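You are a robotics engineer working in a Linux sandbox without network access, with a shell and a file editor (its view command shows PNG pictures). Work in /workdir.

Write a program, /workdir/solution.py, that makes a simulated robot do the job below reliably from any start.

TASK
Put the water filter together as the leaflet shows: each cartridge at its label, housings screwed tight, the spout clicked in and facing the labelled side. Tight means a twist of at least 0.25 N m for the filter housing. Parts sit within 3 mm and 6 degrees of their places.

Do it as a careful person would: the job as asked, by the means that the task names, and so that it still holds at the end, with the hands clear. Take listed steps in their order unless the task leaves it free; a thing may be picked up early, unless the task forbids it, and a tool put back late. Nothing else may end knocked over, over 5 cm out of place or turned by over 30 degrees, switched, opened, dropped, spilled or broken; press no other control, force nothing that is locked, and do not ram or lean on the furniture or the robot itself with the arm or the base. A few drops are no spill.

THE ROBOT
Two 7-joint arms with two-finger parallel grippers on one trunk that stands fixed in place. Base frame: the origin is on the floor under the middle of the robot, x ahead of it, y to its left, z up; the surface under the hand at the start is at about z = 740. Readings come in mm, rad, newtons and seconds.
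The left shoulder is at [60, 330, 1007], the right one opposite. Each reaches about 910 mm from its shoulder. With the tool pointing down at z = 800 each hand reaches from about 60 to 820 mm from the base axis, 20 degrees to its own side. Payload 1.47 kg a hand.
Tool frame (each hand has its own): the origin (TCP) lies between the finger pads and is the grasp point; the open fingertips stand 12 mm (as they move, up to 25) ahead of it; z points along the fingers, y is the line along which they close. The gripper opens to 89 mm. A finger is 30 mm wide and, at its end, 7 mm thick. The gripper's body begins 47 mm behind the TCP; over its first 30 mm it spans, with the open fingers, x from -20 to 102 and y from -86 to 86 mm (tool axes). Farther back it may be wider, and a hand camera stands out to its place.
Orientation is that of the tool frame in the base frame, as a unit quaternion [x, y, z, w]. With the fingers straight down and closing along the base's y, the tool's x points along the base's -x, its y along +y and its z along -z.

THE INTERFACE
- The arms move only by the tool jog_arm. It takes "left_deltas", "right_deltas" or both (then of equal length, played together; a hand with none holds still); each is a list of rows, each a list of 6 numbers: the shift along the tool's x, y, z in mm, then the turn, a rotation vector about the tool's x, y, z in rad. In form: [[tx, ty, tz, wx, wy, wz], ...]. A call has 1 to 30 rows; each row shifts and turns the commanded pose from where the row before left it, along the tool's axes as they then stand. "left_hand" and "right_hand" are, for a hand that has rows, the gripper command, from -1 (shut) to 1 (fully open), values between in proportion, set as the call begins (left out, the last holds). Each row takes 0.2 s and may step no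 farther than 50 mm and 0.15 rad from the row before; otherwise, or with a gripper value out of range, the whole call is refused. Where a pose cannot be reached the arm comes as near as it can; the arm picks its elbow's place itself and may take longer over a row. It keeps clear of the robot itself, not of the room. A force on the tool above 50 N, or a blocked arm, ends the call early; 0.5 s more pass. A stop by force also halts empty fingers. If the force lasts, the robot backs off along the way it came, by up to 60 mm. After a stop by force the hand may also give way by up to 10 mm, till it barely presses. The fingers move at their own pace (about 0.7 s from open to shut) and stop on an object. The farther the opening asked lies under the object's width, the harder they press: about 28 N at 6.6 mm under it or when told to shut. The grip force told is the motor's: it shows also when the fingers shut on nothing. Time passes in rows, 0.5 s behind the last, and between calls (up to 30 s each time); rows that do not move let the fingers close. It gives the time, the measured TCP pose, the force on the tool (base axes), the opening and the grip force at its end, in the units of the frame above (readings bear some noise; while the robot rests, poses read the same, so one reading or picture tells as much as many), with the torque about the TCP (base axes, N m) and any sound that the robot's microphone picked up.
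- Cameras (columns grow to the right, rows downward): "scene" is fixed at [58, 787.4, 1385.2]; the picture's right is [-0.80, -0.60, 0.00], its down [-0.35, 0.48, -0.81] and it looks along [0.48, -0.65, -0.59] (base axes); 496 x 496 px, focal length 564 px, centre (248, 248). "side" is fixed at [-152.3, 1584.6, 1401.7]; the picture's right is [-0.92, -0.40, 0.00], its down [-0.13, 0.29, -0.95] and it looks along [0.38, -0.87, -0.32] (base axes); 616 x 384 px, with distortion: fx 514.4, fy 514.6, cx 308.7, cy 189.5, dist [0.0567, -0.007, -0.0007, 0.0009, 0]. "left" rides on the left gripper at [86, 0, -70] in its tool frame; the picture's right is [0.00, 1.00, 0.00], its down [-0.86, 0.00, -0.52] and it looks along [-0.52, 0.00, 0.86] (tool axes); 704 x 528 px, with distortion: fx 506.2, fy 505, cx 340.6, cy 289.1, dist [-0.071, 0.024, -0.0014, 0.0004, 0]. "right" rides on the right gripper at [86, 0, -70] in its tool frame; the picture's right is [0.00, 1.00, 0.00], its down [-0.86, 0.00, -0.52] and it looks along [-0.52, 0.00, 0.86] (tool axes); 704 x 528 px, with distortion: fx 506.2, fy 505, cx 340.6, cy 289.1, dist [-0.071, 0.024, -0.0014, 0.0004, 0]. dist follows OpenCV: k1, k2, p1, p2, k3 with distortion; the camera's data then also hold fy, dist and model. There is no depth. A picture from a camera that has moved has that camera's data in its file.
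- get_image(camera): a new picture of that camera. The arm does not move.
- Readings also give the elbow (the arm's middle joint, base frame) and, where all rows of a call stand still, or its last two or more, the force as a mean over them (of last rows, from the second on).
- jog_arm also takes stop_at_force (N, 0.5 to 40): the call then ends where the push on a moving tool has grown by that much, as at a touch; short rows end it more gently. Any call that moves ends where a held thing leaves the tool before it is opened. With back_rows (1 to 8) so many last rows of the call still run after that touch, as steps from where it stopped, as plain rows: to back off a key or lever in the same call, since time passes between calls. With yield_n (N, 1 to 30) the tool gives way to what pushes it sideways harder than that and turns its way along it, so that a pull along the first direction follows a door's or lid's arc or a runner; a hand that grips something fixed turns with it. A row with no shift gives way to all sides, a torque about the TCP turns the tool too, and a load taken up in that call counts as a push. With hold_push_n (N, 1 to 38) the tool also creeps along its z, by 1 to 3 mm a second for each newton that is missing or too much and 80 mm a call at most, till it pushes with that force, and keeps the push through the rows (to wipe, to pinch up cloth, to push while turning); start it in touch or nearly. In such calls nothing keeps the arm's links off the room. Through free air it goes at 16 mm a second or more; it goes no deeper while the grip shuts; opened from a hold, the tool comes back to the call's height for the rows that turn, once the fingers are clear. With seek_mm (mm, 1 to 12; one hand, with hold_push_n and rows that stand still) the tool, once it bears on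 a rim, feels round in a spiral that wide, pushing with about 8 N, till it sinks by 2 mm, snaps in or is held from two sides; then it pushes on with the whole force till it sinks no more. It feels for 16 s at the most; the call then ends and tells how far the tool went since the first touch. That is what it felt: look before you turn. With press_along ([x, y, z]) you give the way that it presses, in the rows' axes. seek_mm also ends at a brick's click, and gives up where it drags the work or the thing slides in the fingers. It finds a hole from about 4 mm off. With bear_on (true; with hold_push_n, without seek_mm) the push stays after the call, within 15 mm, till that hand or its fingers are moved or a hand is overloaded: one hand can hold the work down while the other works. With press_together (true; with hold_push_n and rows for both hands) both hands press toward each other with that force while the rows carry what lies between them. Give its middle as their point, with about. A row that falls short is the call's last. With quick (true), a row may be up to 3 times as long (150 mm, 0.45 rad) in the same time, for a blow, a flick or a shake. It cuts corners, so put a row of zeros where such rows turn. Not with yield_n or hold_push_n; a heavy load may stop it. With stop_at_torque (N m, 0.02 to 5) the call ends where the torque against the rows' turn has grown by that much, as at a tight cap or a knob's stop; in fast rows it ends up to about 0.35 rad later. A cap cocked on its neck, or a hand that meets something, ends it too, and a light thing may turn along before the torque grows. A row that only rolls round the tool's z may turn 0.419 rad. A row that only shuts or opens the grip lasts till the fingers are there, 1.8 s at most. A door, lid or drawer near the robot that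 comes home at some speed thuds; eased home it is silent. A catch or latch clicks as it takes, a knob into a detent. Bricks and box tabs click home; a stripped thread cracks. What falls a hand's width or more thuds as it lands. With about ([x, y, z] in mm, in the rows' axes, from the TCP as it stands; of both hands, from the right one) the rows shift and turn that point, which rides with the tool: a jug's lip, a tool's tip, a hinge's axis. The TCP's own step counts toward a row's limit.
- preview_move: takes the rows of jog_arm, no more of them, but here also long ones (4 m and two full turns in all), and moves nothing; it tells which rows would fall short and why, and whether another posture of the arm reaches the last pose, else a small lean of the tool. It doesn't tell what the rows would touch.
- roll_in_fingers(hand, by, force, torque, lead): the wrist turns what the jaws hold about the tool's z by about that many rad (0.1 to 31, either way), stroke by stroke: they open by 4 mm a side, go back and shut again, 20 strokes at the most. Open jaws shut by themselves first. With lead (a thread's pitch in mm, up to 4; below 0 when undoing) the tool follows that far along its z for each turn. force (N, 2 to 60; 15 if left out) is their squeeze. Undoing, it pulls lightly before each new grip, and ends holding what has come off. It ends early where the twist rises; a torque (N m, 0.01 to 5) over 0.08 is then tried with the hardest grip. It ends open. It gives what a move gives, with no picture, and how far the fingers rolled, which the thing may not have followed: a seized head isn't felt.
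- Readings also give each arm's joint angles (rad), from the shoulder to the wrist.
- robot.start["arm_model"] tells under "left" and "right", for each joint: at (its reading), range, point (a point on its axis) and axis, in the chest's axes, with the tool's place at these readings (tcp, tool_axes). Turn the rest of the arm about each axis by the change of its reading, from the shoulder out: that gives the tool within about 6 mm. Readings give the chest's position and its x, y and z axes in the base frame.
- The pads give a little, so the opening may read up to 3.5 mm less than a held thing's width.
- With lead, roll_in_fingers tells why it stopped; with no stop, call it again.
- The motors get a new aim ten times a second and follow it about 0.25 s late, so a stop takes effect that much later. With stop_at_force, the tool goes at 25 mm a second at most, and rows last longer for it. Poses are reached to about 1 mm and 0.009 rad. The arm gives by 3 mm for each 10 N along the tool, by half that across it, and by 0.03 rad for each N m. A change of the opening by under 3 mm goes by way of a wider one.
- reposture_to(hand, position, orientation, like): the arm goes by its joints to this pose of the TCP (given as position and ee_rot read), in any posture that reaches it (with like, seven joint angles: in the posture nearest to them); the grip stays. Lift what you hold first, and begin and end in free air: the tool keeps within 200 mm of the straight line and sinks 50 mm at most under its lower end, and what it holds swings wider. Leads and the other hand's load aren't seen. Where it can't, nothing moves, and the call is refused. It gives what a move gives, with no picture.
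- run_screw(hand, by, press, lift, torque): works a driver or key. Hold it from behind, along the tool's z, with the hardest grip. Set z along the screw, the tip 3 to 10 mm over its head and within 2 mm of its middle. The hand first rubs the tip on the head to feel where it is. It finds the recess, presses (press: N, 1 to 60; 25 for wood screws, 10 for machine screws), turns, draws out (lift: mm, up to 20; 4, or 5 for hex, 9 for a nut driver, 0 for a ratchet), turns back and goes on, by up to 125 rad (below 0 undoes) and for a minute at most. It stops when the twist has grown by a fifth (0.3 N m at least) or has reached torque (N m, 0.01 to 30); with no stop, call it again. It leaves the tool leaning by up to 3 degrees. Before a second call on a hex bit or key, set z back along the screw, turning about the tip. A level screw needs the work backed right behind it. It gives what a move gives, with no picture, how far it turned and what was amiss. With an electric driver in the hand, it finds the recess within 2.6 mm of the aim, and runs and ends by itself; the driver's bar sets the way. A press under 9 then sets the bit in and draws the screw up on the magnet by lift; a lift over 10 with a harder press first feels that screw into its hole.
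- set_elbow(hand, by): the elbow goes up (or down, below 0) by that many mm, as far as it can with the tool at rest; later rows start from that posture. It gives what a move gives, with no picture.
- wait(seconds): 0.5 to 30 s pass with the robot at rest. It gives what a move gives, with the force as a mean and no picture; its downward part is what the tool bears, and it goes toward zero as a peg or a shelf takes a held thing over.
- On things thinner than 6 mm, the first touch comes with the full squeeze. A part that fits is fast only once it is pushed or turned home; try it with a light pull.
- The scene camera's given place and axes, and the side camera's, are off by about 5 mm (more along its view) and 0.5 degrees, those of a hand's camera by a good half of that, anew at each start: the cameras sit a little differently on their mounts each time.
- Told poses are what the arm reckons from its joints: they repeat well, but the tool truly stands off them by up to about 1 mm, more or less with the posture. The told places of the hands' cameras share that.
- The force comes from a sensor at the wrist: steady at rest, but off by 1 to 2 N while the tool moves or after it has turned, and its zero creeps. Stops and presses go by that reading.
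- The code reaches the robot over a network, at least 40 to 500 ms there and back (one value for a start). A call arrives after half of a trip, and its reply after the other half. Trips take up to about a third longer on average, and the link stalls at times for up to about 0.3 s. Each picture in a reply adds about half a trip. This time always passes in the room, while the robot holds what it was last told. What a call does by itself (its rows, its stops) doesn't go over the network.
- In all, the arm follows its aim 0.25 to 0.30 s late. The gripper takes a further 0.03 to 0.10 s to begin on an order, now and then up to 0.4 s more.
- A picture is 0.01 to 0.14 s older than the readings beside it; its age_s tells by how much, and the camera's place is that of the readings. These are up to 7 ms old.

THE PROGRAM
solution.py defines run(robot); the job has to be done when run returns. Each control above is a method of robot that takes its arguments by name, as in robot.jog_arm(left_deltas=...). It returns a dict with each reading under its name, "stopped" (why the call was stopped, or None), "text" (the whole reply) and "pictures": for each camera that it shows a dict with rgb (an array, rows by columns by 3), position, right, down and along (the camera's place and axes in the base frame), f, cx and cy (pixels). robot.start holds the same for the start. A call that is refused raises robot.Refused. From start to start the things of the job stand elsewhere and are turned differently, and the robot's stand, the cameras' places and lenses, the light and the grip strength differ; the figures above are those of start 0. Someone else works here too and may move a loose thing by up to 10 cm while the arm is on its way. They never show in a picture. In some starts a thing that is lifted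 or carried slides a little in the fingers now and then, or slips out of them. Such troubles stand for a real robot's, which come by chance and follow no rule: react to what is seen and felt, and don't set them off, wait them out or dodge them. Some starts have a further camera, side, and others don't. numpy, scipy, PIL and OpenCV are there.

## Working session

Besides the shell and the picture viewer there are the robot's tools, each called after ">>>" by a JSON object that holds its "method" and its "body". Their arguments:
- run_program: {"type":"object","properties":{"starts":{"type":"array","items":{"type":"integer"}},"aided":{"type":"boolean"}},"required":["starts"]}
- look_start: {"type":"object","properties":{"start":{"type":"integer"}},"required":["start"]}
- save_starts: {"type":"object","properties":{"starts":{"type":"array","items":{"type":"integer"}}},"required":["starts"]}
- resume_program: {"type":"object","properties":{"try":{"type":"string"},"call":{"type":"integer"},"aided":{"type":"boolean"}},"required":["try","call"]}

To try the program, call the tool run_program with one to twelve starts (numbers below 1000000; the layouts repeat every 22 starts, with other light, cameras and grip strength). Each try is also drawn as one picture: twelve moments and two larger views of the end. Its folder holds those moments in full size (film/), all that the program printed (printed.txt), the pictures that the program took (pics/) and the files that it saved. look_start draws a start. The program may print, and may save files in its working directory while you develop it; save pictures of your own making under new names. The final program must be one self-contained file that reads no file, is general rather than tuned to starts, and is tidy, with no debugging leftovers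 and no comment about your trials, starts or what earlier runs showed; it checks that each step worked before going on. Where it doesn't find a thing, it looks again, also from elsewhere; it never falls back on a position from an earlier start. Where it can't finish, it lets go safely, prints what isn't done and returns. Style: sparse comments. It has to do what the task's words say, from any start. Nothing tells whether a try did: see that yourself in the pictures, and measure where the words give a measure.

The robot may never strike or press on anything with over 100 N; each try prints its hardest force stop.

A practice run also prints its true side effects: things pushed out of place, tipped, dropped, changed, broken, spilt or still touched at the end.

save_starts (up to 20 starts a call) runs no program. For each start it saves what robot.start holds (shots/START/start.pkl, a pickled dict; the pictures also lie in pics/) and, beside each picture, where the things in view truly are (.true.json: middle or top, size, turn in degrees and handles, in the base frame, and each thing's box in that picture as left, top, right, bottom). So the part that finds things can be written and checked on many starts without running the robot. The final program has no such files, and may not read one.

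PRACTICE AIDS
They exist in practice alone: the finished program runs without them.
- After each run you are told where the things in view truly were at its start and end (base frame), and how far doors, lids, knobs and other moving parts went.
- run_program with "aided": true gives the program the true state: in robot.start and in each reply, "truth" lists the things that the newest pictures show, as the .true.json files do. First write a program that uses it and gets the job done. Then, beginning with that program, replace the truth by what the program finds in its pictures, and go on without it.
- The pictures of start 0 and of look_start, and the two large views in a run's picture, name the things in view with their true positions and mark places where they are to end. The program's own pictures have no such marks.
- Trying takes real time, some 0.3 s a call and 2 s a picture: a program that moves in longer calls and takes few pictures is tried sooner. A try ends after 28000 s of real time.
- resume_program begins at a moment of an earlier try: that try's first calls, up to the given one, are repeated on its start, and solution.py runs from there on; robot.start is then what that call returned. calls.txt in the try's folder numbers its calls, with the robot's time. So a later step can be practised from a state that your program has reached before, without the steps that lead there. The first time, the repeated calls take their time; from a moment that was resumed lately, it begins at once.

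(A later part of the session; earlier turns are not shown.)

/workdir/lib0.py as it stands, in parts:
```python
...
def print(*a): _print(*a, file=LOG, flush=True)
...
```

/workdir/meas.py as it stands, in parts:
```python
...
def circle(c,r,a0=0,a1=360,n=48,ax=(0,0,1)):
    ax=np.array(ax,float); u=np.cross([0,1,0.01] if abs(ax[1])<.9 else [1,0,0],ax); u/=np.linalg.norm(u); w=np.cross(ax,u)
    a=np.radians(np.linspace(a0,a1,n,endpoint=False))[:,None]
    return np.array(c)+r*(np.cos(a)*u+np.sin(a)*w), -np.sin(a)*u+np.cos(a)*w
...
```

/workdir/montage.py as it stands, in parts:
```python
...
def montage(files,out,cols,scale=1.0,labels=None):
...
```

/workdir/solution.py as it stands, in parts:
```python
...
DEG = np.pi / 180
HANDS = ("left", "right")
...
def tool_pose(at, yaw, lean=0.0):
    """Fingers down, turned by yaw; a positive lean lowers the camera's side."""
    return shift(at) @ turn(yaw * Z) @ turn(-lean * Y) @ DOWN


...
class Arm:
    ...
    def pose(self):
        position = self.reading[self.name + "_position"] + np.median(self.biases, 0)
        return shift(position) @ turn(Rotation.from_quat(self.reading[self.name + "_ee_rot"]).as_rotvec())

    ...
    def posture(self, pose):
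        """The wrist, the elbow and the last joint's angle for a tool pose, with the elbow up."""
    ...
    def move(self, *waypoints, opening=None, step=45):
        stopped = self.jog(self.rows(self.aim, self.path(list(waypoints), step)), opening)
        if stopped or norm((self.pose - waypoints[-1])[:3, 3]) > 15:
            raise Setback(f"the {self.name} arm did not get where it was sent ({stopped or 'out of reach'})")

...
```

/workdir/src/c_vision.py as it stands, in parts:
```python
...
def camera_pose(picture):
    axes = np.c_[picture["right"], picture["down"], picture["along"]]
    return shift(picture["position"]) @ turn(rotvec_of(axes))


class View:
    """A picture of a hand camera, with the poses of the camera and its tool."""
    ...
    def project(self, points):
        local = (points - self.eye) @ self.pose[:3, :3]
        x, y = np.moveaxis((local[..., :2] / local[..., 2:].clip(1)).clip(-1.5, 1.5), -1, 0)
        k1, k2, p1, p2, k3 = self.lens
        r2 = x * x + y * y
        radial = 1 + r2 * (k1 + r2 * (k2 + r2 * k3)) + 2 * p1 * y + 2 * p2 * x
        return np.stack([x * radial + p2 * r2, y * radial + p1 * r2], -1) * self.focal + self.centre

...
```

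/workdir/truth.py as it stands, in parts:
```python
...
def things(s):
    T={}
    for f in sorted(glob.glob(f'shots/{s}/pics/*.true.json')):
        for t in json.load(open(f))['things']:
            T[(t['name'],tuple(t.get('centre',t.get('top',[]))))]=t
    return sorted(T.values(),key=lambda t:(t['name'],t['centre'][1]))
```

```bash
cd /workdir && cat src/c_vision.py src/d_kinds.py
```

```text
# ---------------------------------------------------------------- vision

OPEN = 88.8


def fingertip(opening):
    """How far the fingertips stand ahead of the TCP; they swing on 55 mm links."""
    return np.sqrt(55**2 - (35.5 - (OPEN - opening) / 2) ** 2) - 30


@cache
def finger_points(opening):
    """Points on the finger at +y, in the tool frame."""
    sections = ((0, 8), (6, 9), (14, 10), (22, 13), (32, 15), (44, 24), (60, 40))
    return np.vstack([lattice(np.linspace(-15.5, 15.5, 5), (opening / 2, opening / 2 + thick),
                              [fingertip(opening) - back]) for back, thick in sections])


class Fingers:
    """The outline of the open fingers in the hand's own camera."""

    LINES = (((-10, 44.4, 11), (11, 44.4, 11)), ((-14.8, 44.4, 4), (-15.9, 44.4, -10)),
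             ((16, 50.8, 9), (16, 50.8, -4)), ((16, 51.7, -9), (16, 51.8, -20)),
             ((14.2, 47.2, 11.2), (14.2, 50, 11.2)))

    def outline(self, eye, spacing):
        lines = [np.multiply(line, (1, side, 1)) for line in self.LINES for side in (1, -1)]
        return (np.vstack([np.linspace(a, b, 8) for a, b in lines]),
                np.repeat([unit(b - a) for a, b in lines], 8, axis=0))


def camera_pose(picture):
    axes = np.c_[picture["right"], picture["down"], picture["along"]]
    return shift(picture["position"]) @ turn(rotvec_of(axes))


class View:
    """A picture of a hand camera, with the poses of the camera and its tool."""

    def __init__(self, picture, pose, tool, opening=None, white=None):
        self.picture, self.pose, self.tool, self.eye = picture, pose, tool, pose[:3, 3]
        self.focal = np.array([picture["f"], picture.get("fy", picture["f"])])
        self.centre = np.array([picture["cx"], picture["cy"]])
        self.lens = picture.get("dist", np.zeros(5))
        self.rgb = picture["rgb"].astype(np.float32)
        if white is not None:
            self.white = white
        self.open = np.zeros(self.rgb.shape[:2], np.uint8)
        self.open[5:-5, 5:-5] = 1
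        for side in () if opening is None else (1, -1):
            finger = self.project(apply(tool, finger_points(opening) * (1, side, 1)))
            hull = cv2.convexHull(finger.astype(np.int32))
            cv2.fillConvexPoly(self.open, hull, 0)
            cv2.polylines(self.open, [hull], True, 0, 9)

    def project(self, points):
        local = (points - self.eye) @ self.pose[:3, :3]
        x, y = np.moveaxis((local[..., :2] / local[..., 2:].clip(1)).clip(-1.5, 1.5), -1, 0)
        k1, k2, p1, p2, k3 = self.lens
        r2 = x * x + y * y
        radial = 1 + r2 * (k1 + r2 * (k2 + r2 * k3)) + 2 * p1 * y + 2 * p2 * x
        return np.stack([x * radial + p2 * r2, y * radial + p1 * r2], -1) * self.focal + self.centre

    def index(self, pixels):
        rows, columns = self.open.shape
        pixels = np.rint(pixels).astype(int)
        return pixels[..., 1].clip(0, rows - 1), pixels[..., 0].clip(0, columns - 1)

    def trace(self, shape, pose, spacing, others=()):
        """The shape's visible edge points, with their pixels and their normals in the picture."""
        points, tangents = shape.outline(apply(inv(pose), self.eye), spacing)
        points, tangents = apply(pose, points), tangents @ pose[:3, :3].T
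        for other in others:
            back = inv(other.pose)
            shown = ~other.shape.hides(apply(back, points), apply(back, self.eye), 1)
            points, tangents = points[shown], tangents[shown]
        pixels = self.project(points)
        return points, pixels, unit(self.project(points + 0.1 * tangents) - pixels)[:, ::-1] * (1, -1)

    def cover(self, things):
        """A mask of the pixels that these things take up."""
        mask = np.zeros_like(self.open)
        for thing in things:
            for piece in thing.shape.pieces:
                cv2.fillConvexPoly(mask, cv2.convexHull(self.project(apply(thing.pose, piece)).astype(np.int32)), 1)
        return cv2.dilate(mask, np.ones((5, 5)))

    @cached_property
    def tones(self):
        red, green, blue = cv2.split(np.log(cv2.GaussianBlur(self.rgb, (0, 0), 1.3) + 4))
        return np.dstack([red - green, blue - green, green])

    @cached_property
    def brightest(self):
        tones = self.tones[::4, ::4][self.rgb[::4, ::4].max(2) < 250]
        return np.median(tones[tones[:, 2] >= np.percentile(tones[:, 2], 85)], 0)

    @cached_property
    def white(self):
        return self.brightest[:2]

    @cached_property
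    def colour(self):
        """Logs of red/green, of blue/green and of brightness, each against white."""
        return self.tones - np.float32([*self.white, self.brightest[2]])

    @cached_property
    def slopes(self):
        """Colour gradients at a fine and at a coarse scale."""
        image = np.log(self.rgb + 25)
        return [[cv2.Sobel(cv2.GaussianBlur(image, (0, 0), blur), -1, *d, scale=1 / 8) for d in ((1, 0), (0, 1))]
                for blur in (0.9, 3.5)]

    @cached_property
    def grain(self):
        return max(float(np.median(norm(self.slopes[0][0], axis=2))), 0.003)

    @cached_property
    def edge_maps(self):
        """For eight directions, how surely a sharp edge lies near each pixel."""
        (gx, gy), (wide_x, wide_y) = self.slopes
        maps = []
        for c, s, _ in ring(16)[:8].astype(np.float32):
            edge = (norm(c * gx + s * gy, axis=2) - 1.5 * norm(c * gy - s * gx, axis=2)
                    - 0.7 * norm(c * wide_x + s * wide_y, axis=2))
            edge = cv2.blur(edge.clip(0), (3, 3))
            edge = edge**2 / (edge**2 + (1.5 * self.grain) ** 2)
            maps.append(cv2.blur(cv2.dilate(edge, np.ones((3, 3))), (5, 5)))
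        return np.array(maps)

    def edge_profiles(self, pixels, normals, offsets):
        """The strength of edges that cross each normal, at the given offsets along it."""
        at = (pixels[:, None] + normals[:, None] * offsets[:, None]).astype(np.float32)
        sideways = (normals[:, None, ::-1] * (1.5, -1.5)).astype(np.float32)
        gx, gy = (sum(cv2.remap(g, at + k * sideways, None, cv2.INTER_CUBIC) for k in (-1, 0, 1)) / 3
                  for g in self.slopes[0])
        c, s = normals.T[:, :, None, None]
        strength = norm(c * gx + s * gy, axis=2) - 1.5 * norm(c * gy - s * gx, axis=2)
        return strength.clip(0) / self.grain * self.open[self.index(at)]


def freedom(shifts, turns=(0, 0, 0), frame=np.eye(4)):
    """Twists that span the given play (mm, degrees) along and about the axes of frame."""
    twists = np.diag(np.r_[shifts, np.multiply(turns, DEG)]) @ np.kron(np.eye(2), frame[:3, :3].T)
    return twists[twists.any(1)]


def fit(shape, pose, views, play, pivot, others=(), focus=None):
    """Moves pose within play until the outline lies on edges; also gives the share of it that does."""
    rng = np.random.default_rng(0)
    start, state, share = pose, np.zeros(len(play)), 0.0
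    for scope in (1, 0.25, 0, 0):
        traces = []
        for view in views:
            points, pixels, normals = view.trace(shape, pose, 2, others)
            shown = view.open[view.index(pixels)] > 0
            moves = play[:, None, :3] + np.cross(play[:, None, 3:], points - pivot - state @ play[:, :3])
            gains = 100 * ((view.project(points + 0.01 * moves) - pixels) * normals).sum(2).T
            if shown.any():
                traces.append((view, points[shown], pixels[shown], normals[shown], gains[shown]))
        if sum(len(t[1]) for t in traces) < 20:
            return pose, 0.0
        points, gains = np.vstack([t[1] for t in traces]), np.vstack([t[4] for t in traces])
        span = int(min(70, 4 + 1.5 * scope * norm(gains, axis=1).max()))
        offsets = np.arange(-span, span + 0.25, 0.5)
        strength = np.vstack([t[0].edge_profiles(t[2], t[3], offsets) for t in traces])
        peaks = np.where(strength >= maximum_filter1d(strength, 7), strength, 0)
        peaks = (peaks - 1.5).clip(0) / (peaks + 3)
        peaks[:, [0, -1]] = 0
        rows = np.arange(len(points))
        weight = np.ones(len(points)) if focus is None else np.where(norm((points - focus)[:, :2], axis=1) < 35, 1, 0.2)

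        step, spread = np.zeros(len(play)), 0.6 * scope
        while scope:
            blur = max(1.5, 0.3 * spread * np.median(norm(gains, axis=1)))
            near = gaussian_filter1d(maximum_filter1d(peaks, int(blur) | 1), blur)
            tries = step + spread * np.vstack([0 * step, rng.normal(size=(1200, len(play)))])
            at = np.rint(2 * (tries @ gains.T + span)).astype(int).clip(0, len(offsets) - 1)
            step = tries[np.argmax(near[rows, at] @ weight / (1 + 0.03 * ((state + tries) ** 2).sum(1)))]
            spread *= 0.5
            if spread * np.median(norm(gains, axis=1)) < 0.6:
                break

        at = np.argmax(peaks * np.exp(-((offsets - (gains @ step)[:, None]) / 2) ** 2), 1).clip(1, len(offsets) - 2)
        before, top, after = (strength[rows, at + k] for k in (-1, 0, 1))
        seen = offsets[at] + (0.25 * (after - before) / (2 * top - before - after).clip(1e-6)).clip(-0.25, 0.25)
        for _ in range(5):
            trust = 0.3 * weight * peaks[rows, at] / (1 + ((seen - gains @ step) / 1.5) ** 2) ** 2
            step = np.linalg.solve((gains.T * trust) @ gains + 4 * np.eye(len(play)), gains.T @ (trust * seen) - 4 * state)
        share = np.average((abs(seen - gains @ step) < 1.5) & (peaks[rows, at] > 0.15), weights=weight)
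        state = state + step
        twist = state @ play
        pose = shift(twist[:3]) @ turn(twist[3:], pivot) @ start
    return pose, share


def scan(kind, rests, views, low, high, floor, known):
    """Scored poses, best first, at which a part of this kind may rest between two corners of the table."""
    pitch, tile = 4, 15
    xs, ys = (np.arange(low[i], high[i], pitch) for i in (0, 1))
    places = lattice(xs, ys, [0])
    places[:, 2] = floor(places)
    places = places.reshape(len(xs), len(ys), 3)
    tints = [kind.tint(*cv2.split(view.colour)) * (view.open > view.cover(known)) * 1.0 for view in views]

    @cache
    def tinted_at(height):
        spots = [view.index(view.project(places + height * Z)) for view in views]
        return (sum(tint[at] for tint, at in zip(tints, spots))
                / (0.2 + sum(view.open[at] for view, at in zip(views, spots))))

    found = []
    for rest in rests:
        tinted = np.mean([np.roll(tinted_at(round(z)), (-round(x / pitch), -round(y / pitch)), (0, 1))
                          for x, y, z in apply(rest, kind.core)], 0)
        for i, j in product(range(0, len(xs), tile), range(0, len(ys), tile)):
            window = np.s_[i:i + tile, j:j + tile]
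            likely = tinted[window] > 0.3
            if not likely.any():
                continue
            here = places[window][likely]
            pose, moves = shift(here.mean(0)) @ rest, here - here.mean(0)
            edged, shown = 0, 0.3
            for view in views:
                if view.open[view.index(view.project(apply(pose, kind.core)))].any():
                    points, _, normals = view.trace(kind.shape, pose, 8)
                    way = np.rint(heading(normals.T) * 8 / np.pi).astype(int) % 8
                    at = view.index(view.project(points + moves[:, None]))
                    edged = edged + (view.edge_maps[(way, *at)] * view.open[at]).mean(1)
                    shown = shown + view.open[at].mean(1)
            score = edged / shown * np.sqrt(tinted[window][likely])
            found.append((score.max(), shift(here[score.argmax()]) @ rest))
    return sorted(found, key=lambda f: -f[0])


# ---------------------------------------------------------------- parts


@dataclass(eq=False)
class Kind:
    name: str
    shape: Shape
    length: float
    width: float
    core: list
    tint: callable
    standing: list
    lying: list
    sway: tuple = (0, 0, 5)
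    proof: float = 0.55


def tipped(middle, tilt, height, step, sweep=360):
    return [shift(height * Z) @ turn(yaw * DEG * Z) @ turn(tilt * DEG * Y) @ shift(-middle * Z)
            for yaw in np.arange(0, sweep, step)]


def is_dark(red, blue, light):
    return (light < -0.85) & (red > -0.11) & (red < 0.3)


def is_orange(red, blue, light):
    return (red > 0.22) & (red - blue > 0.45)


def is_near_dark(red, blue, light):
    return cv2.dilate((light < cv2.blur(light, (21, 21)) - 0.3).astype(np.uint8), np.ones((5, 5))) > 0


def cartridge(name, tint):
    return Kind(name + " cartridge", CARTRIDGE, 105, 41.5, np.outer((15, 40, 65, 90), Z), tint,
                [np.eye(4)], tipped(52.5, 90, 20.7, 6, 180))


SEALS = Kind("seal", SEAL, 4, 58, 27 * ring(12) + 2 * Z, is_near_dark, [shift(8 * Z)], [np.eye(4)])
SEDIMENT = cartridge("sediment", lambda r, b, l: (r > -0.025) & (r < 0.25) & (r - b > 0.035) & (l > -0.95))
CARBON = cartridge("carbon", is_dark)
MINERAL = cartridge("mineral", is_orange)
BUNGS = Kind("bung", BUNG, 30, 13.9, np.vstack([10 * ring(4) + 14 * Z, 22 * Z]), lambda r, b, l: b - r > 0.35,
             [np.eye(4)], tipped(14, 60, 15.5, 20))
HOUSINGS = Kind("housing", HOUSING, 144, 58.8, np.outer((35, 55, 75, 95), Z), lambda r, b, l: b - r > 0.02,
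                [np.eye(4)], tipped(72, 90, 29.3, 5, 180))
SPOUTS = Kind("spout", SPOUT, 201, 10, [(75, 0, 139)], is_dark,
              [turn(yaw * DEG * Z) @ shift((-75, 0, 3)) for yaw in range(0, 360, 5)], [], (2, 2, 4), 0.45)
BASES = Kind("base", BASE, 70, 96, [(x, -48, 16) for x in BOSSES], lambda *colour: 3 * is_orange(*colour),
             [turn(yaw * DEG * Z) for yaw in range(0, 360, 2)], [], (0, 0, 1.5), 0.45)


@dataclass(eq=False)
class Thing:
    shape: Shape
    pose: np.ndarray
    kind: Kind = None

    @property
    def axis(self):
        return self.pose[:3, 2]

    @property
    def middle(self):
        return apply(self.pose, self.kind.length / 2 * Z)

    def distance(self, points):
        return self.shape.distance(apply(inv(self.pose), points))
```

```bash
cd /workdir && cat src/e_arm.py src/f_scene.py; cat dev.py e5.py py
```

```text
# ---------------------------------------------------------------- arms

DOWN = np.diag([-1.0, 1, -1, 1])
MOUNT = shift((86, 0, -70)) @ turn((-0.426, -0.426, 1.5291))
UPPER_ARM, FOREARM, FULL_REACH = 297.7, 351.2, 640
ROLL_LIMIT = 2.85


def tool_pose(at, yaw, lean=0.0):
    """Fingers down, turned by yaw; a positive lean lowers the camera's side."""
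    return shift(at) @ turn(yaw * Z) @ turn(-lean * Y) @ DOWN


def at_height(pose, height):
    return shift((height - pose[2, 3]) * Z) @ pose


@cache
def body_points(opening):
    """Points on the hand behind its fingers, with some room to spare, in the tool frame."""
    knuckles = max(62, 48 + opening / 2)
    return np.vstack([lattice((-25, 0, 25), np.linspace(-knuckles, knuckles, 7), (-44, -80)),
                      lattice((62, 85, 108), (-30, 0, 30), [-42]),
                      lattice((50, 85, 122), (-30, 0, 30), (-75, -110)),
                      lattice([-85], (-28, 28), (-95, -150))]
                     + [ring(10) * (46, 58, 0) - back * Z for back in range(75, 300, 36)])


class Arm:
    def __init__(self, robot, name):
        self.robot, self.name = robot, name
        self.side = 1 if name == "left" else -1
        self.shoulder = np.array([60, 330 * self.side, 1007.0])
        self.mount, self.white = MOUNT, None
        self.biases = [np.zeros(3)]
        self.reading = robot.start
        self.aim = self.pose

    @property
    def pose(self):
        position = self.reading[self.name + "_position"] + np.median(self.biases, 0)
        return shift(position) @ turn(Rotation.from_quat(self.reading[self.name + "_ee_rot"]).as_rotvec())

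    @property
    def opening(self):
        return self.reading[self.name + "_opening"]

    @property
    def roll(self):
        return self.side * self.reading[self.name + "_joint angles"][6]

    def look(self):
        picture = self.robot.get_image(camera=self.name)["pictures"][self.name]
        tool = camera_pose(picture) @ inv(MOUNT)
        self.biases.append(tool[:3, 3] - self.reading[self.name + "_position"])
        return View(picture, tool @ self.mount, tool, self.opening, self.white)

    def calibrate(self, views):
        """Finds how the camera sits from the open fingers in its views, and gives the views anew."""
        close = [View(view.picture, MOUNT, np.eye(4)) for view in views]
        error, share = fit(Fingers(), np.eye(4), close, freedom((4, 4, 7), (0.5, 0.5, 0.5), MOUNT), MOUNT[:3, 3])
        if share > 0.4:
            self.mount = inv(error) @ MOUNT
        self.white = np.median([view.white for view in views], 0)
        return [View(view.picture, view.tool @ self.mount, view.tool, OPEN, self.white) for view in views]

    def posture(self, pose):
        """The wrist, the elbow and the last joint's angle for a tool pose, with the elbow up."""
        along = pose[:3, 2]
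        wrist = neck = pose[:3, 3] - 247 * along - self.shoulder
        hinge = unit(np.cross(Z, pose[:3, 3] - 120 * along - self.shoulder))
        for _ in range(3):
            outward = unit(np.cross(along, hinge))
            wrist = neck - 76 * outward
            span = norm(wrist)
            rise = np.arcsin(wrist[2] / span) + np.arccos(
                np.clip((UPPER_ARM**2 + span**2 - FOREARM**2) / (2 * UPPER_ARM * span), -1, 1))
            elbow = UPPER_ARM * (np.cos(rise) * unit(wrist * (1, 1, 0)) + np.sin(rise) * Z)
            across = unit(np.cross(Z, wrist))
            hinge = np.cross(wrist - elbow + 0.226 * np.cross(across, wrist - elbow), along)
            hinge = unit(hinge) * np.sign(hinge @ across)
        roll = np.arctan2(np.cross(pose[:3, 0], outward) @ along, pose[:3, 0] @ outward)
        return wrist + self.shoulder, elbow + self.shoulder, roll

    def strain(self, pose):
        """0 for an easy pose, more near the arm's limits, and infinite beyond them."""
        wrist, _, roll = self.posture(pose)
        span, near = norm(wrist - self.shoulder), norm((wrist - self.shoulder)[:2])
        if span > FULL_REACH or near < 150 or wrist[0] < 150 or abs(roll) > ROLL_LIMIT:
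            return np.inf
        return max(0, span - 610) / 15 + max(0, 240 - near) / 30 + max(0, abs(roll) - 2.6) * 6

    def sweep(self, start, end, step=45):
        """Poses that lead straight from start to end, turning the way that the wrist allows."""
        swing = np.cross(start[:3, 2], end[:3, 2])
        swing = unit(swing) * np.arctan2(norm(swing), start[:3, 2] @ end[:3, 2])
        twist = rotvec_of(inv(turn(swing) @ start) @ end)[2]
        way = end[:3, 3] - start[:3, 3]

        def between(twist, parts):
            return [shift(t * way) @ turn(t * swing, start[:3, 3]) @ start @ turn(t * twist * Z) for t in parts]

        def winding(twist):
            return abs(np.unwrap([self.posture(pose)[2] for pose in between(twist, np.linspace(0, 1, 7))])).max()

        if abs(twist) + norm(swing) > 0.15 or norm(way[:2]) > 40:
            twist = min((twist, twist - np.copysign(2 * np.pi, twist), twist + np.copysign(2 * np.pi, twist)),
                        key=lambda t: max(winding(t), 3.3))
        pace = max(norm(way) / step, np.hypot(twist, norm(swing)) / 0.14)
        strides = np.r_[0.4, np.ones(int(pace + 0.2)), 0.4] if pace > 1 else np.ones(1)
        return between(twist, np.cumsum(strides) / strides.sum())

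    def rows(self, start, poses):
        steps = [inv(a) @ b for a, b in zip([start] + poses, poses)]
        return [np.r_[step[:3, 3], rotvec_of(step)].tolist() for step in steps]

    def path(self, waypoints, step=45):
        return [pose for a, b in zip([self.aim] + waypoints, waypoints) for pose in self.sweep(a, b, step)]

    def can_follow(self, waypoints):
        path = self.path(waypoints)
        picked = [path[i] for i in np.unique(np.linspace(0, len(path) - 1, 30).astype(int))]
        try:
            reply = self.robot.preview_move(**{self.name + "_deltas": self.rows(self.aim, picked)})
        except self.robot.Refused:
            return True
        return "short" not in reply["text"]

    def jog(self, rows, opening=None, **options):
        """Plays rows and tells why they were stopped, if they were."""
        if opening is not None:
            options[self.name + "_hand"] = float(np.clip(2 * opening / OPEN - 1, -1, 1))
        for first in range(0, len(rows), 30):
            batch = rows[first:first + 30]
            self.reading = self.robot.jog_arm(**{self.name + "_deltas": batch}, **options)
            for row in batch:
                self.aim = self.aim @ shift(row[:3]) @ turn(row[3:])
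            error = inv(self.aim) @ self.pose
            if self.reading["stopped"] or norm(error[:3, 3]) > 3 or norm(rotvec_of(error)) > 0.02:
                self.aim = self.pose
            else:
                self.aim = self.aim @ shift(0.3 * error[:3, 3]) @ turn(0.3 * rotvec_of(error))
            if self.reading["stopped"]:
                return self.reading["stopped"]
        return None

    def move(self, *waypoints, opening=None, step=45):
        stopped = self.jog(self.rows(self.aim, self.path(list(waypoints), step)), opening)
        if stopped or norm((self.pose - waypoints[-1])[:3, 3]) > 15:
            raise Setback(f"the {self.name} arm did not get where it was sent ({stopped or 'out of reach'})")

    def feel(self, goal, force=5, step=5):
        """Goes slowly toward goal and tells whether it touched something on the way."""
        return bool(self.jog(self.rows(self.aim, self.path([goal], step)), stop_at_force=force))

    def settle(self, goal, point=np.zeros(3)):
        """Goes to goal, and trims until a point that rides with the tool is well placed."""
        self.move(goal, step=15)
        for _ in range(2):
            error = apply(goal, point) - apply(self.pose, point)
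            if norm(error[:2]) < 0.8:
                break
            self.move(shift(0.7 * error) @ self.aim)

    def grip(self, opening):
        self.jog([[0.0] * 6], opening)


# ---------------------------------------------------------------- the scene

TABLE = 740
WORK_AREA = (250, -560), (800, 760)


class Scene:
    """What lies where, as last seen."""

    def __init__(self):
        self.base = self.board = None
        self.loose = []

    def floor(self, points):
        if self.board is None:
            return np.full(len(points), TABLE + BOARD.slab[2])
        on_board = (abs(apply(inv(self.board.pose), points)[:, :2]) < BOARD.slab[:2]).all(1)
        return self.board.pose[2, 3] + BOARD.slab[2] * on_board

    def backdrop(self, points):
        """The height of the leaflet, which leans back behind the board, or else of the floor."""
        along, behind, _ = apply(inv(self.board.pose), points).T
        return self.floor(points) + (abs(along) < 225) * (1.4 * (behind - 165)).clip(0, 280)

    def ceiling(self, points, margin):
        """The height of the tallest thing under each point, loose things taken as wider by margin."""
        height = self.backdrop(points + 15 * self.board.pose[:3, 1])
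        for thing in self.loose + [self.base]:
            skin = apply(thing.pose, thing.shape.skin)
            spare = 40 if thing is self.base else margin
            near = KDTree(skin[:, :2]).query(points[:, :2], distance_upper_bound=spare)[0] < spare
            height = np.maximum(height, near * skin[:, 2].max())
        return height

    def room(self, arm, pose, opening, part=None):
        """The least gap between the hand and anything else, save between its fingers and part."""
        fingers = apply(pose, np.vstack([finger_points(opening), finger_points(opening) * (1, -1, 1)]))
        wrist, elbow, _ = arm.posture(pose)
        joints = np.linspace(wrist, elbow, 5)[:3, None] + 60 * np.vstack([ring(6), -Z])
        body = np.vstack([apply(pose, body_points(opening)), *joints])
        hand = np.vstack([fingers, body])
        gaps = [thing.distance(body if thing is part else hand).min() for thing in self.loose + [self.base]]
        return min(*gaps, 6 * (hand[:, 2] - self.backdrop(hand)).min())

    def seat(self, x, z, yaw=0.0):
        return self.base.pose @ shift((x, 0, z)) @ turn(yaw * Z)

    def find(self, kind, views, count, area=WORK_AREA):
        """Up to count parts of this kind that are not known yet."""
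        found = []
        for rests in kind.standing, kind.lying:
            tried = []
            known = self.loose + found + [self.base] * (kind is not BASES)
            for score, pose in scan(kind, rests, views, *area, self.floor, known) if len(found) < count else ():
                part = Thing(kind.shape, pose, kind)
                if len(found) == count or len(tried) > count + 5 or score < 0.15:
                    break
                if any(norm(part.middle - middle) < 22 for middle in tried):
                    continue
                tried.append(part.middle)
                play = freedom((5, 5, 3), (0, 0, 0) if len(rests) == 1 else kind.sway)
                part.pose, share = fit(kind.shape, pose, views, play, part.middle, known)
                skin = apply(part.pose, kind.shape.skin)
                if share > kind.proof and all(other.distance(skin).min() > -5 for other in known + found):
                    found.append(part)
        return found

    def find_base(self, views):
        self.loose = []
        found = self.find(BASES, views, 1)
        if not found:
            raise Setback("the filter base is not to be seen")
        self.base = found[0]
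        guess = self.base.pose @ shift((0, 20, -BOARD.slab[2]))
        pose, _ = fit(BOARD, guess, views, freedom((25, 25, 0), (0, 0, 2)), guess[:3, 3])
        self.board = Thing(BOARD, pose)

    def read_labels(self, views):
        """The cartridge that belongs on each boss: its label has its colour."""
        colours = []
        for x in BOSSES:
            label = apply(self.base.pose, lattice(np.arange(x - 28, x + 29, 4), [-48], np.arange(8, 25, 2)))
            facing = [view for view in views if apply(inv(self.base.pose), view.eye)[1] < -120]
            spots = [view.index(view.project(label)) for view in facing]
            seen = [view.colour[at][view.open[at] > 0] for view, at in zip(facing, spots)]
            if not sum(map(len, seen)):
                raise Setback("the labels are not to be seen")
            colours.append(np.median(np.vstack(seen), 0))
        red, blue, light = np.transpose(colours)
        orange = np.argmax(red - blue)
        black = min((i for i in range(3) if i != orange), key=lambda i: light[i])
        return [MINERAL if i == orange else CARBON if i == black else SEDIMENT for i in range(3)]

    def refit(self, thing, views, play, focus=None, others=()):
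        """Updates where a thing is; tells whether it was seen, or gives None if it is out of sight."""
        others = [other for other in (*self.loose, self.base, *others) if other is not thing]
        whole = len(views[0].trace(thing.shape, thing.pose, 4)[0])
        shown = max(view.open[view.index(view.trace(thing.shape, thing.pose, 4, others)[1])].sum() for view in views)
        if shown < (0.4 if focus is None else 0.15) * whole:
            return None
        pose, share = fit(thing.shape, thing.pose, views, play, thing.middle if focus is None else focus, others, focus)
        if share > thing.kind.proof:
            thing.pose = pose
        return bool(share > thing.kind.proof)


import glob as _g
exec(''.join(open(f).read() for f in sorted(_g.glob('/workdir/src/[a-y]_*.py'))))
import pickle, time
np.set_printoptions(precision=2, suppress=True, linewidth=200)
def draw(view, items, img=None):
    I = view.rgb[..., ::-1].astype(np.uint8).copy() if img is None else img
    for shape, pose, *c in items:
        for p in view.trace(shape, pose, 3)[1]:
            cv2.circle(I, (int(p[0] * 16), int(p[1] * 16)), 12, c[0] if c else (0, 0, 255), -1, cv2.LINE_AA, 4)
    return I
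import pickle
def run(robot):
    log = open('log.txt', 'w')
    arms = [Arm(robot, h) for h in HANDS]
    by = [t for t in robot.start['truth'] if t['name'] == 'filter base'][0]['centre'][1]
    def park(a): return tool_pose((380, 330 * a.side, 1090), a.side * 45 * DEG, -10 * DEG)
    pics = []
    for a in arms:
        a.move(park(a))
    for a in arms:
        for x, y, yaw in ((400, 30, 10), (480, 230, 60), (500, 400 if a.side > 0 else 330, 90)):
            y = by + a.side * y
            az = a.side * heading(np.array([x, y, 0]) - a.shoulder)
            g = tool_pose((x, y, 1090), a.side * max(yaw * DEG, az + 0.45), -14 * DEG)
            a.move(g)
            v = a.look()
            print(a.name, a.roll, a.posture(a.pose), a.reading[a.name + '_elbow'], (a.pose - g)[:3, 3], (v.tool - g)[:3, 3], file=log)
            pics.append((a.name, v.picture))
        a.move(park(a))
    a = arms[0]
    for g in (tool_pose((500, 200, 900), 0.5), tool_pose((900, 200, 900), 0.5), tool_pose((500, 330, 900), -0.4)):
        r = robot.preview_move(left_deltas=a.rows(a.aim, [shift(Z) @ a.aim, g]))
        print({k: v for k, v in r.items() if k != 'truth'}, file=log)
    pickle.dump(pics, open('survey.pkl', 'wb'))
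#!/bin/bash
cd /workdir; rm -f tmp/m.png; PYTHONPATH=/workdir:$PYTHONPATH exec python3 "$@"
```

View /workdir/start0/pics/000_scene.png

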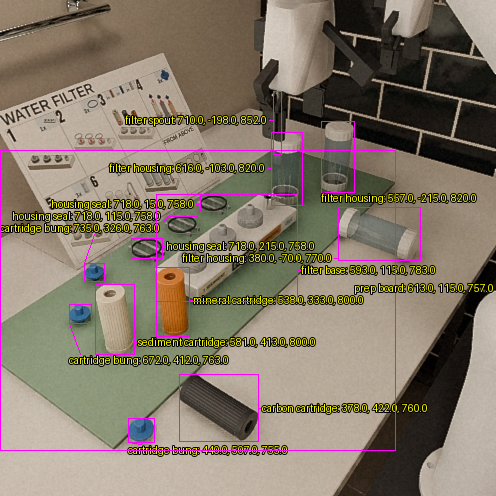

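View /workdir/start0/pics/000_side.png

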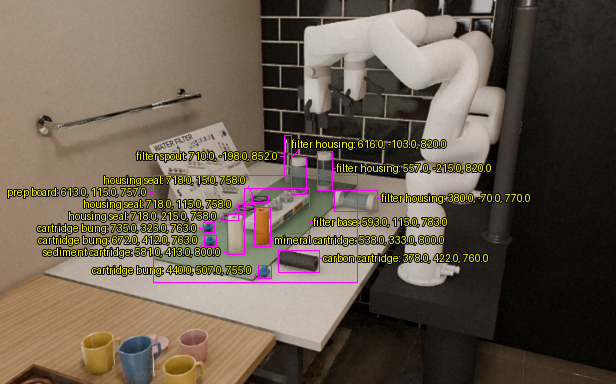

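```bash
cd /workdir && ls runs runs/007_start20 runs/007_start20/film | head -80; cat truth.py montage.py; cat runs/007_start20/calls.txt; cat runs/007_start1/log.txt
```

```text
runs:
003_start0
004_start14
005_start2
006_start2
007_start1
007_start13
007_start19
007_start20
007_start21
007_start6

runs/007_start20:
calls.txt
film
film.png
log.txt
pics
printed.txt
solution.py

runs/007_start20/film:
00_0s.png
01_0s.png
02_0s.png
03_0s.png
04_0s.png
05_0s.png
06_4s.png
07_4s.png
08_4s.png
09_4s.png
10_4s.png
11_4s.png
import json,glob
def things(s):
    T={}
    for f in sorted(glob.glob(f'shots/{s}/pics/*.true.json')):
        for t in json.load(open(f))['things']:
            T[(t['name'],tuple(t.get('centre',t.get('top',[]))))]=t
    return sorted(T.values(),key=lambda t:(t['name'],t['centre'][1]))
import sys,cv2,numpy as np
def montage(files,out,cols,scale=1.0,labels=None):
    ims=[cv2.imread(f) if isinstance(f,str) else f for f in files]
    ims=[cv2.resize(i,None,fx=scale,fy=scale,interpolation=cv2.INTER_AREA if scale<1 else cv2.INTER_CUBIC) for i in ims]
    h=max(i.shape[0] for i in ims);w=max(i.shape[1] for i in ims)
    rows=(len(ims)+cols-1)//cols
    M=np.zeros((rows*h,cols*w,3),np.uint8)
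    for k,i in enumerate(ims):
        if labels: cv2.putText(i,str(labels[k]),(5,20),0,0.7,(0,255,255),2)
        M[k//cols*h:k//cols*h+i.shape[0],k%cols*w:k%cols*w+i.shape[1]]=i
    cv2.imwrite(out,M)
if __name__=='__main__':
    montage(sys.argv[4:],sys.argv[1],int(sys.argv[2]),float(sys.argv[3]))
1 2.1 s jog_arm
2 3.5 s jog_arm
left -2.429 (array([ 393.30573947,  142.05493604, 1342.6793433 ]), array([  89.36939845,  313.43912866, 1302.78449245]), np.float64(-2.4553004341767357)) [94.0, 320.9, 1303.1] [-0.35787674 -0.50580745 -1.25534499] [-0.51575349 -0.71161491 -1.91068998]
left -2.068 (array([ 433.93744715,  345.23414252, 1337.83504193]), array([  84.6926656 ,  331.00597464, 1303.67246296]), np.float64(-2.1429186876525845)) [84.9, 356.8, 1302.0] [ 0.16585394  0.48838509 -1.51068998] [ 0.16585394 -0.09357797 -1.72025421]
left -2.025 (array([ 432.19095336,  494.26206782, 1336.59790255]), array([ 112.73090924,  353.27216208, 1299.06702601]), np.float64(-2.000629107071857)) [115.9, 347.0, 1299.0] [ 0.22402724 -0.20259644 -0.96690597] [ 0.28220053 -0.78538691 -0.92312195]
right 2.302 (array([ 403.17710779,  -25.19802681, 1341.20905735]), array([ 144.28513774, -255.13988925, 1282.53088643]), np.float64(2.238691689339161)) [133.0, -241.0, 1282.1] [-0.32740577  0.7639137   0.09880229] [-0.45481153  0.7278274   0.39760458]
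right 1.841 (array([ 436.52092602, -234.68296504, 1335.36393358]), array([  97.58550066, -320.48515439, 1302.16450981]), np.float64(1.8629945038711166)) [98.9, -328.9, 1302.0] [0.18825303 0.1        0.39760458] [0.18825303 0.23514101 0.49090295]
right 1.506 (array([ 424.46469994, -324.25551385, 1330.12320846]), array([  74.25455041, -329.77532785, 1304.35844921]), np.float64(1.583507552936842)) [75.2, -358.1, 1302.9] [ 0.19412652 -0.43242949  0.14425377] [0.52750818 0.12492123 0.44717951]
{'stopped': None, 'text': 'every row is in reach', 'every row is in reach': '', 'pictures': {}}
{'stopped': None, 'text': 'left hand would fall short: row 2 (row 2: the arm is stretched; short by 178.0 mm and 0.105 rad; no clear posture reaches the last pose from here)', 'left hand would fall short': 'row 2 (row 2: the arm is stretched; short by 178.0 mm and 0.105 rad; no clear posture reaches the last pose from here)', 'pictures': {}}
{'stopped': None, 'text': 'every row is in reach', 'every row is in reach': '', 'pictures': {}}
```

```bash
cd /workdir && cat > tmp/a.py <<'E'
from dev import *
from truth import things
import montage
ims=[]
for s in (0,7,21,3):
    st=pickle.load(open(f'shots/{s}/start.pkl','rb'))
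    by=[t for t in things(s) if t['name']=='filter base'][0]['centre'][1]
    p=st['pictures']['scene']
    v=View(p,camera_pose(p),np.eye(4))
    I=p['rgb'][...,::-1].copy()
    for dy,c in ((-500,(0,255,0)),(-550,(0,255,255)),(-600,(0,0,255)),(-650,(255,0,255)),(500,(0,255,0)),(550,(0,255,255)),(600,(0,0,255))):
        P=v.project(np.array([(x,by+dy,740) for x in range(100,1100,25)],float))
        for q in P: cv2.circle(I,(int(q[0]),int(q[1])),1,c,-1)
    for x,c in ((200,(255,0,0)),(250,(255,255,0)),(1000,(255,0,0))):
        P=v.project(np.array([(x,y,740) for y in range(-700,800,25)],float))
        for q in P: cv2.circle(I,(int(q[0]),int(q[1])),1,c,-1)
    ims.append(I); print(s,by,p['position'],list(st['pictures']), st['left_elbow'],st['right_elbow'],st['right_position'])
montage.montage(ims,'tmp/m.png',2,1.3)
E
./py tmp/a.py
```

```text
0 115.0 [  58.   787.4 1385.2] ['scene', 'right', 'left', 'side'] [44.9, 388.1, 1299.2] [87.1, -423.1, 1288.1] [430.3, -169.8, 1067.7]
7 -35.0 [ 691.4  611.7 1511. ] ['scene', 'right', 'left', 'side'] [39.1, 380.0, 1299.9] [42.9, -504.9, 1247.1] [384.3, -257.8, 1063.3]
21 165.0 [ 421.9 -295.5 1691.6] ['scene', 'right', 'left', 'side'] [106.9, 528.1, 1224.0] [69.0, -366.0, 1302.0] [437.5, -151.3, 1031.5]
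3 165.0 [-238.4  892.1 1645.9] ['scene', 'right', 'left', 'side'] [34.9, 199.9, 1273.9] [26.0, -374.0, 1299.0] [371.9, -123.6, 1071.2]
```

View /workdir/tmp/m.png

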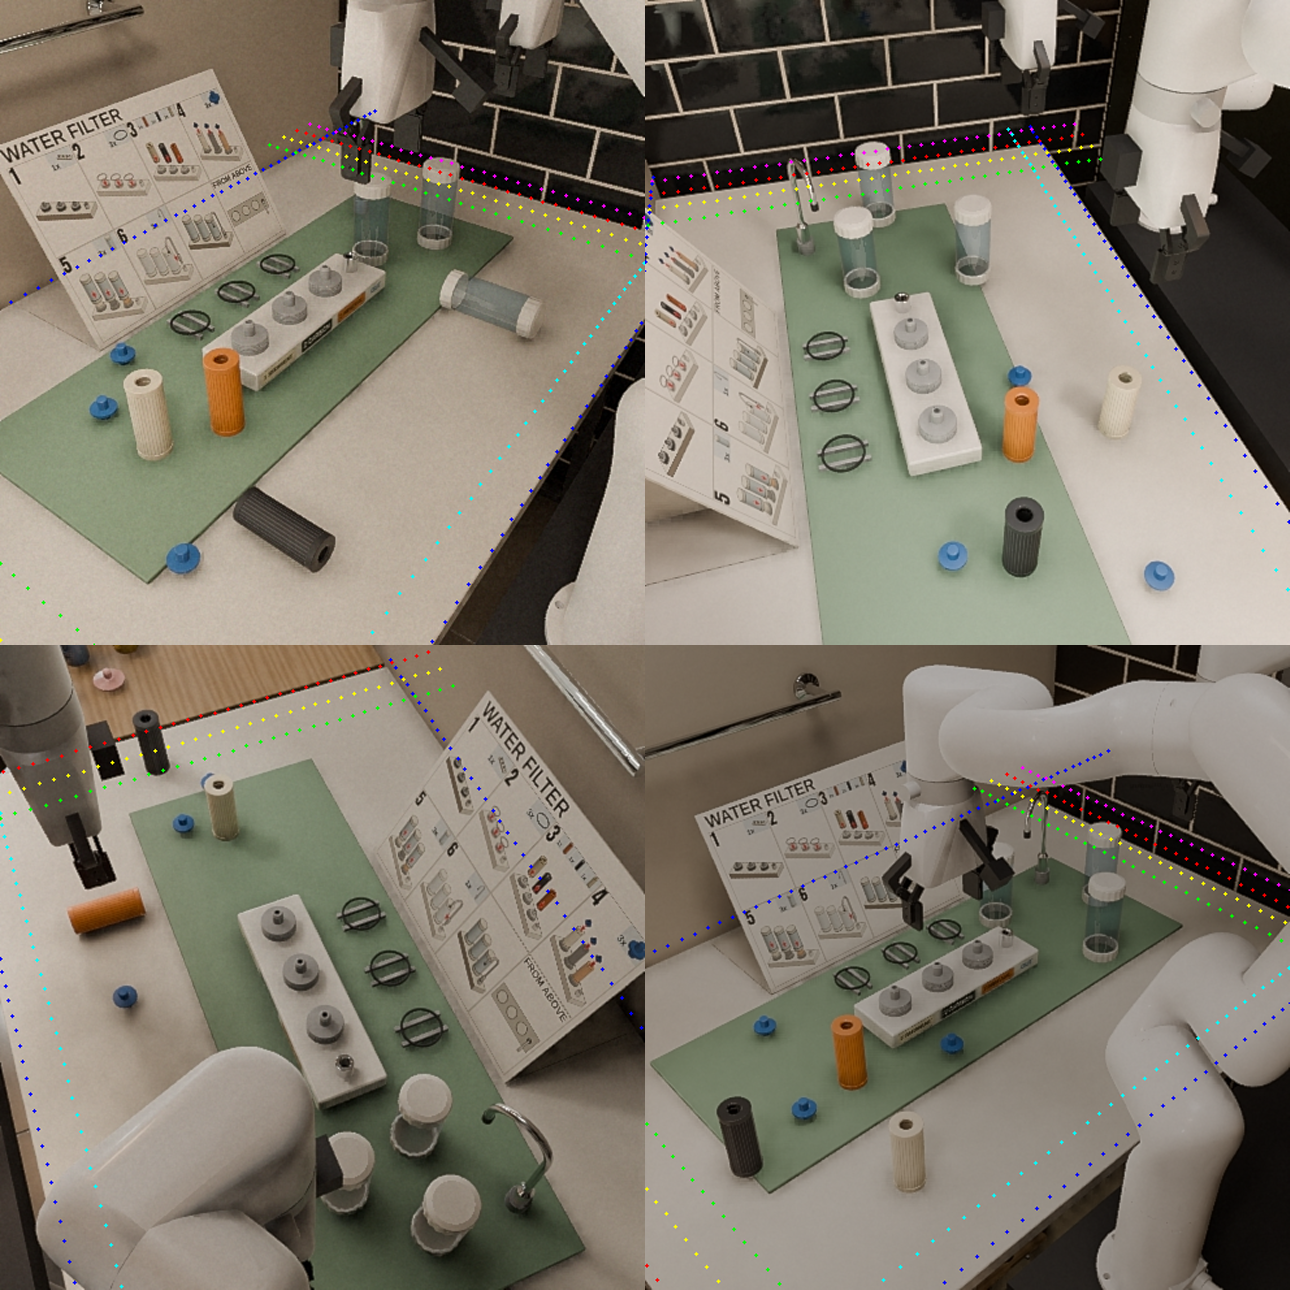

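```bash
cd /workdir && cat > e6.py <<'E'
import pickle
def run(robot):
    log = open('log.txt', 'w')
    np.set_printoptions(precision=2, suppress=True, linewidth=200)
    L, a = arms = [Arm(robot, h) for h in HANDS]
    data = []
    def note(tag):
        w, e, r = a.posture(a.pose)
        print(tag, a.pose[:3, 3].round(), 'model', e.round(), 'real', np.round(a.reading['right_elbow']), np.array(a.reading['right_joint angles']), round(a.reading['t'], 1), file=log)
        data.append((tag, a.pose, a.reading['right_joint angles'], a.reading['right_elbow']))
    def elbow(by):
        try:
            a.reading = robot.set_elbow(hand='right', by=by)
            print(a.reading['stopped'], a.reading['text'][:150].replace('\n', '|'), file=log)
        except robot.Refused as e:
            print('refused', e, file=log)
        note(f'elbow{by}')
    L.move(tool_pose((380, 400, 1090), 45 * DEG, -10 * DEG))
    note('start')
    elbow(80)
    elbow(10)
    for rep in range(2):
        for x, y, z, yaw, lean in ((400, -200, 1090, -45, 0), (500, -200, 1090, -90, -14), (400, -280, 1050, -45, 0), (400, -280, 950, -180, 0), (400, -280, 950, -300, 0),
                               (590, 100, 1050, -90, 0), (590, 100, 980, -250, 0), (680, -230, 1000, -60, 0), (680, -230, 1000, -200, 0), (350, -200, 1090, -45, 0)):
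            a.move(tool_pose((x, y, z), yaw * DEG, lean * DEG)); note(f'yaw{yaw}')
            if rep: elbow(20)
    elbow(-10); elbow(-10)
    pickle.dump((data, robot.start['arm_model']), open('elbow.pkl', 'wb'))
E
cat src/[a-f]_*.py e6.py > solution.py
```

```text
(no output)
```

>>> {"method": "run_program", "body": {"starts": [7], "aided": true}}

```text
start 7: the program crashed; ended at 30 s after 9 calls; force stops 0; side effects: none; picture: runs/008_start7/film.png
truly, at the start (base frame, mm): housing seal middle [718.0, 65.0, 758.0], turned -90.0 degrees; sediment cartridge middle [354.0, 107.0, 792.0], turned -132.0 degrees; cartridge bung middle [615.0, 242.0, 763.0], turned 51.0 degrees; housing seal middle [718.0, -35.0, 758.0], turned -90.0 degrees; carbon cartridge middle [540.0, 261.0, 800.0], turned 140.0 degrees; cartridge bung middle [456.0, 2.0, 763.0], turned 168.0 degrees; housing seal middle [718.0, -135.0, 758.0], turned -90.0 degrees; mineral cartridge middle [494.0, 113.0, 800.0], turned -75.0 degrees; cartridge bung middle [394.0, 322.0, 755.0], turned -39.0 degrees; filter housing middle [458.0, -248.0, 820.0], turned -134.0 degrees; filter housing middle [583.0, -448.0, 820.0], turned -13.0 degrees; filter housing middle [643.0, -265.0, 820.0], turned -90.0 degrees; filter spout middle [710.0, -348.0, 852.0], turned -160.0 degrees; filter base middle [593.0, -35.0, 783.0], turned -90.0 degrees; prep board middle [613.0, -35.0, 757.0], turned -90.0 degrees
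truly, at the end (base frame, mm): housing seal middle [718.0, 65.0, 758.0], turned -90.0 degrees; sediment cartridge middle [354.0, 107.0, 792.0], turned -132.0 degrees; cartridge bung middle [615.0, 242.0, 763.0], turned 51.0 degrees; housing seal middle [718.0, -35.0, 758.0], turned -90.0 degrees; carbon cartridge middle [540.0, 261.0, 800.0], turned 140.0 degrees; cartridge bung middle [456.0, 2.0, 763.0], turned 168.0 degrees; housing seal middle [718.0, -135.0, 758.0], turned -90.0 degrees; mineral cartridge middle [494.0, 113.0, 800.0], turned -75.0 degrees; cartridge bung middle [394.0, 322.0, 755.0], turned -39.0 degrees; filter housing middle [458.0, -248.0, 820.0], turned -134.0 degrees; filter housing middle [583.0, -448.0, 820.0], turned -13.0 degrees; filter housing middle [643.0, -265.0, 820.0], turned -90.0 degrees; filter spout middle [710.0, -348.0, 852.0], turned -160.0 degrees; filter base middle [593.0, -35.0, 783.0], turned -90.0 degrees; prep board middle [613.0, -35.0, 757.0], turned -90.0 degrees; leaflet middle [883.0, -35.0, 873.0], turned -90.0 degrees
Traceback (most recent call last):
  File "solution.py", line 777, in run
    a.move(tool_pose((x, y, z), yaw * DEG, lean * DEG)); note(f'yaw{yaw}')
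    ~~~~~~^^^^^^^^^^^^^^^^^^^^^^^^^^^^^^^^^^^^^^^^^^^^^
  File "solution.py", line 628, in move
    raise Setback(f"the {self.name} arm did not get where it was sent ({stopped or 'out of reach'})")
<run_path>.Setback: the right arm did not get where it was sent (out of reach)
```

```bash
cd /workdir && cat runs/008_start7/log.txt
```

```text
start [ 384. -258. 1063.] model [ -33. -351. 1289.] real [  43. -505. 1247.] [ 1.28 -0.76 -0.73  2.21 -0.47  1.55 -2.43] 0.0
None t: 4.3|left_position: [379.9, 399.9, 1090.2]|left_ee_rot: [-0.38, 0.921, -0.032, -0.08]|left_contact_force: [-0.5, 0.3, 0.5]|left_moment: [-0.03, -0.0
elbow80 [ 384. -258. 1063.] model [ -32. -351. 1289.] real [ -11. -418. 1282.] [ 0.72 -0.55 -0.38  2.23 -0.2   1.43 -2.72] 4.3
None t: 5.9|left_position: [379.9, 399.8, 1090.1]|left_ee_rot: [-0.38, 0.921, -0.032, -0.08]|left_contact_force: [-0.2, 0.2, 0.3]|left_moment: [-0.02, -0.0
elbow10 [ 384. -258. 1063.] model [ -32. -351. 1289.] real [ -23. -384. 1288.] [ 0.47 -0.51 -0.19  2.23 -0.1   1.41 -2.83] 5.9
yaw-45 [ 400. -200. 1090.] model [   4. -352. 1298.] real [   4. -352. 1298.] [ 0.37 -0.38 -0.    2.07 -0.01  1.46 -1.98] 8.4
yaw-90 [ 500. -200. 1089.] model [  79. -327. 1304.] real [  80. -329. 1304.] [ 0.26 -0.11 -0.08  1.84  0.23  1.38 -1.44] 11.0
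yaw-45 [ 400. -280. 1050.] model [ -23. -342. 1293.] real [ -20. -361. 1292.] [ 0.29 -0.47 -0.12  2.24 -0.05  1.36 -2.16] 13.6
yaw-180 [ 399. -280.  950.] model [  -8. -340. 1297.] real [ -12. -306. 1295.] [-0.14 -0.43  0.26  2.49  0.13  1.07  0.04] 18.6
yaw-300 [ 399. -280.  950.] model [  -9. -340. 1296.] real [ -16. -249. 1283.] [-0.54 -0.51  0.62  2.48  0.33  1.11  1.96] 23.0
```

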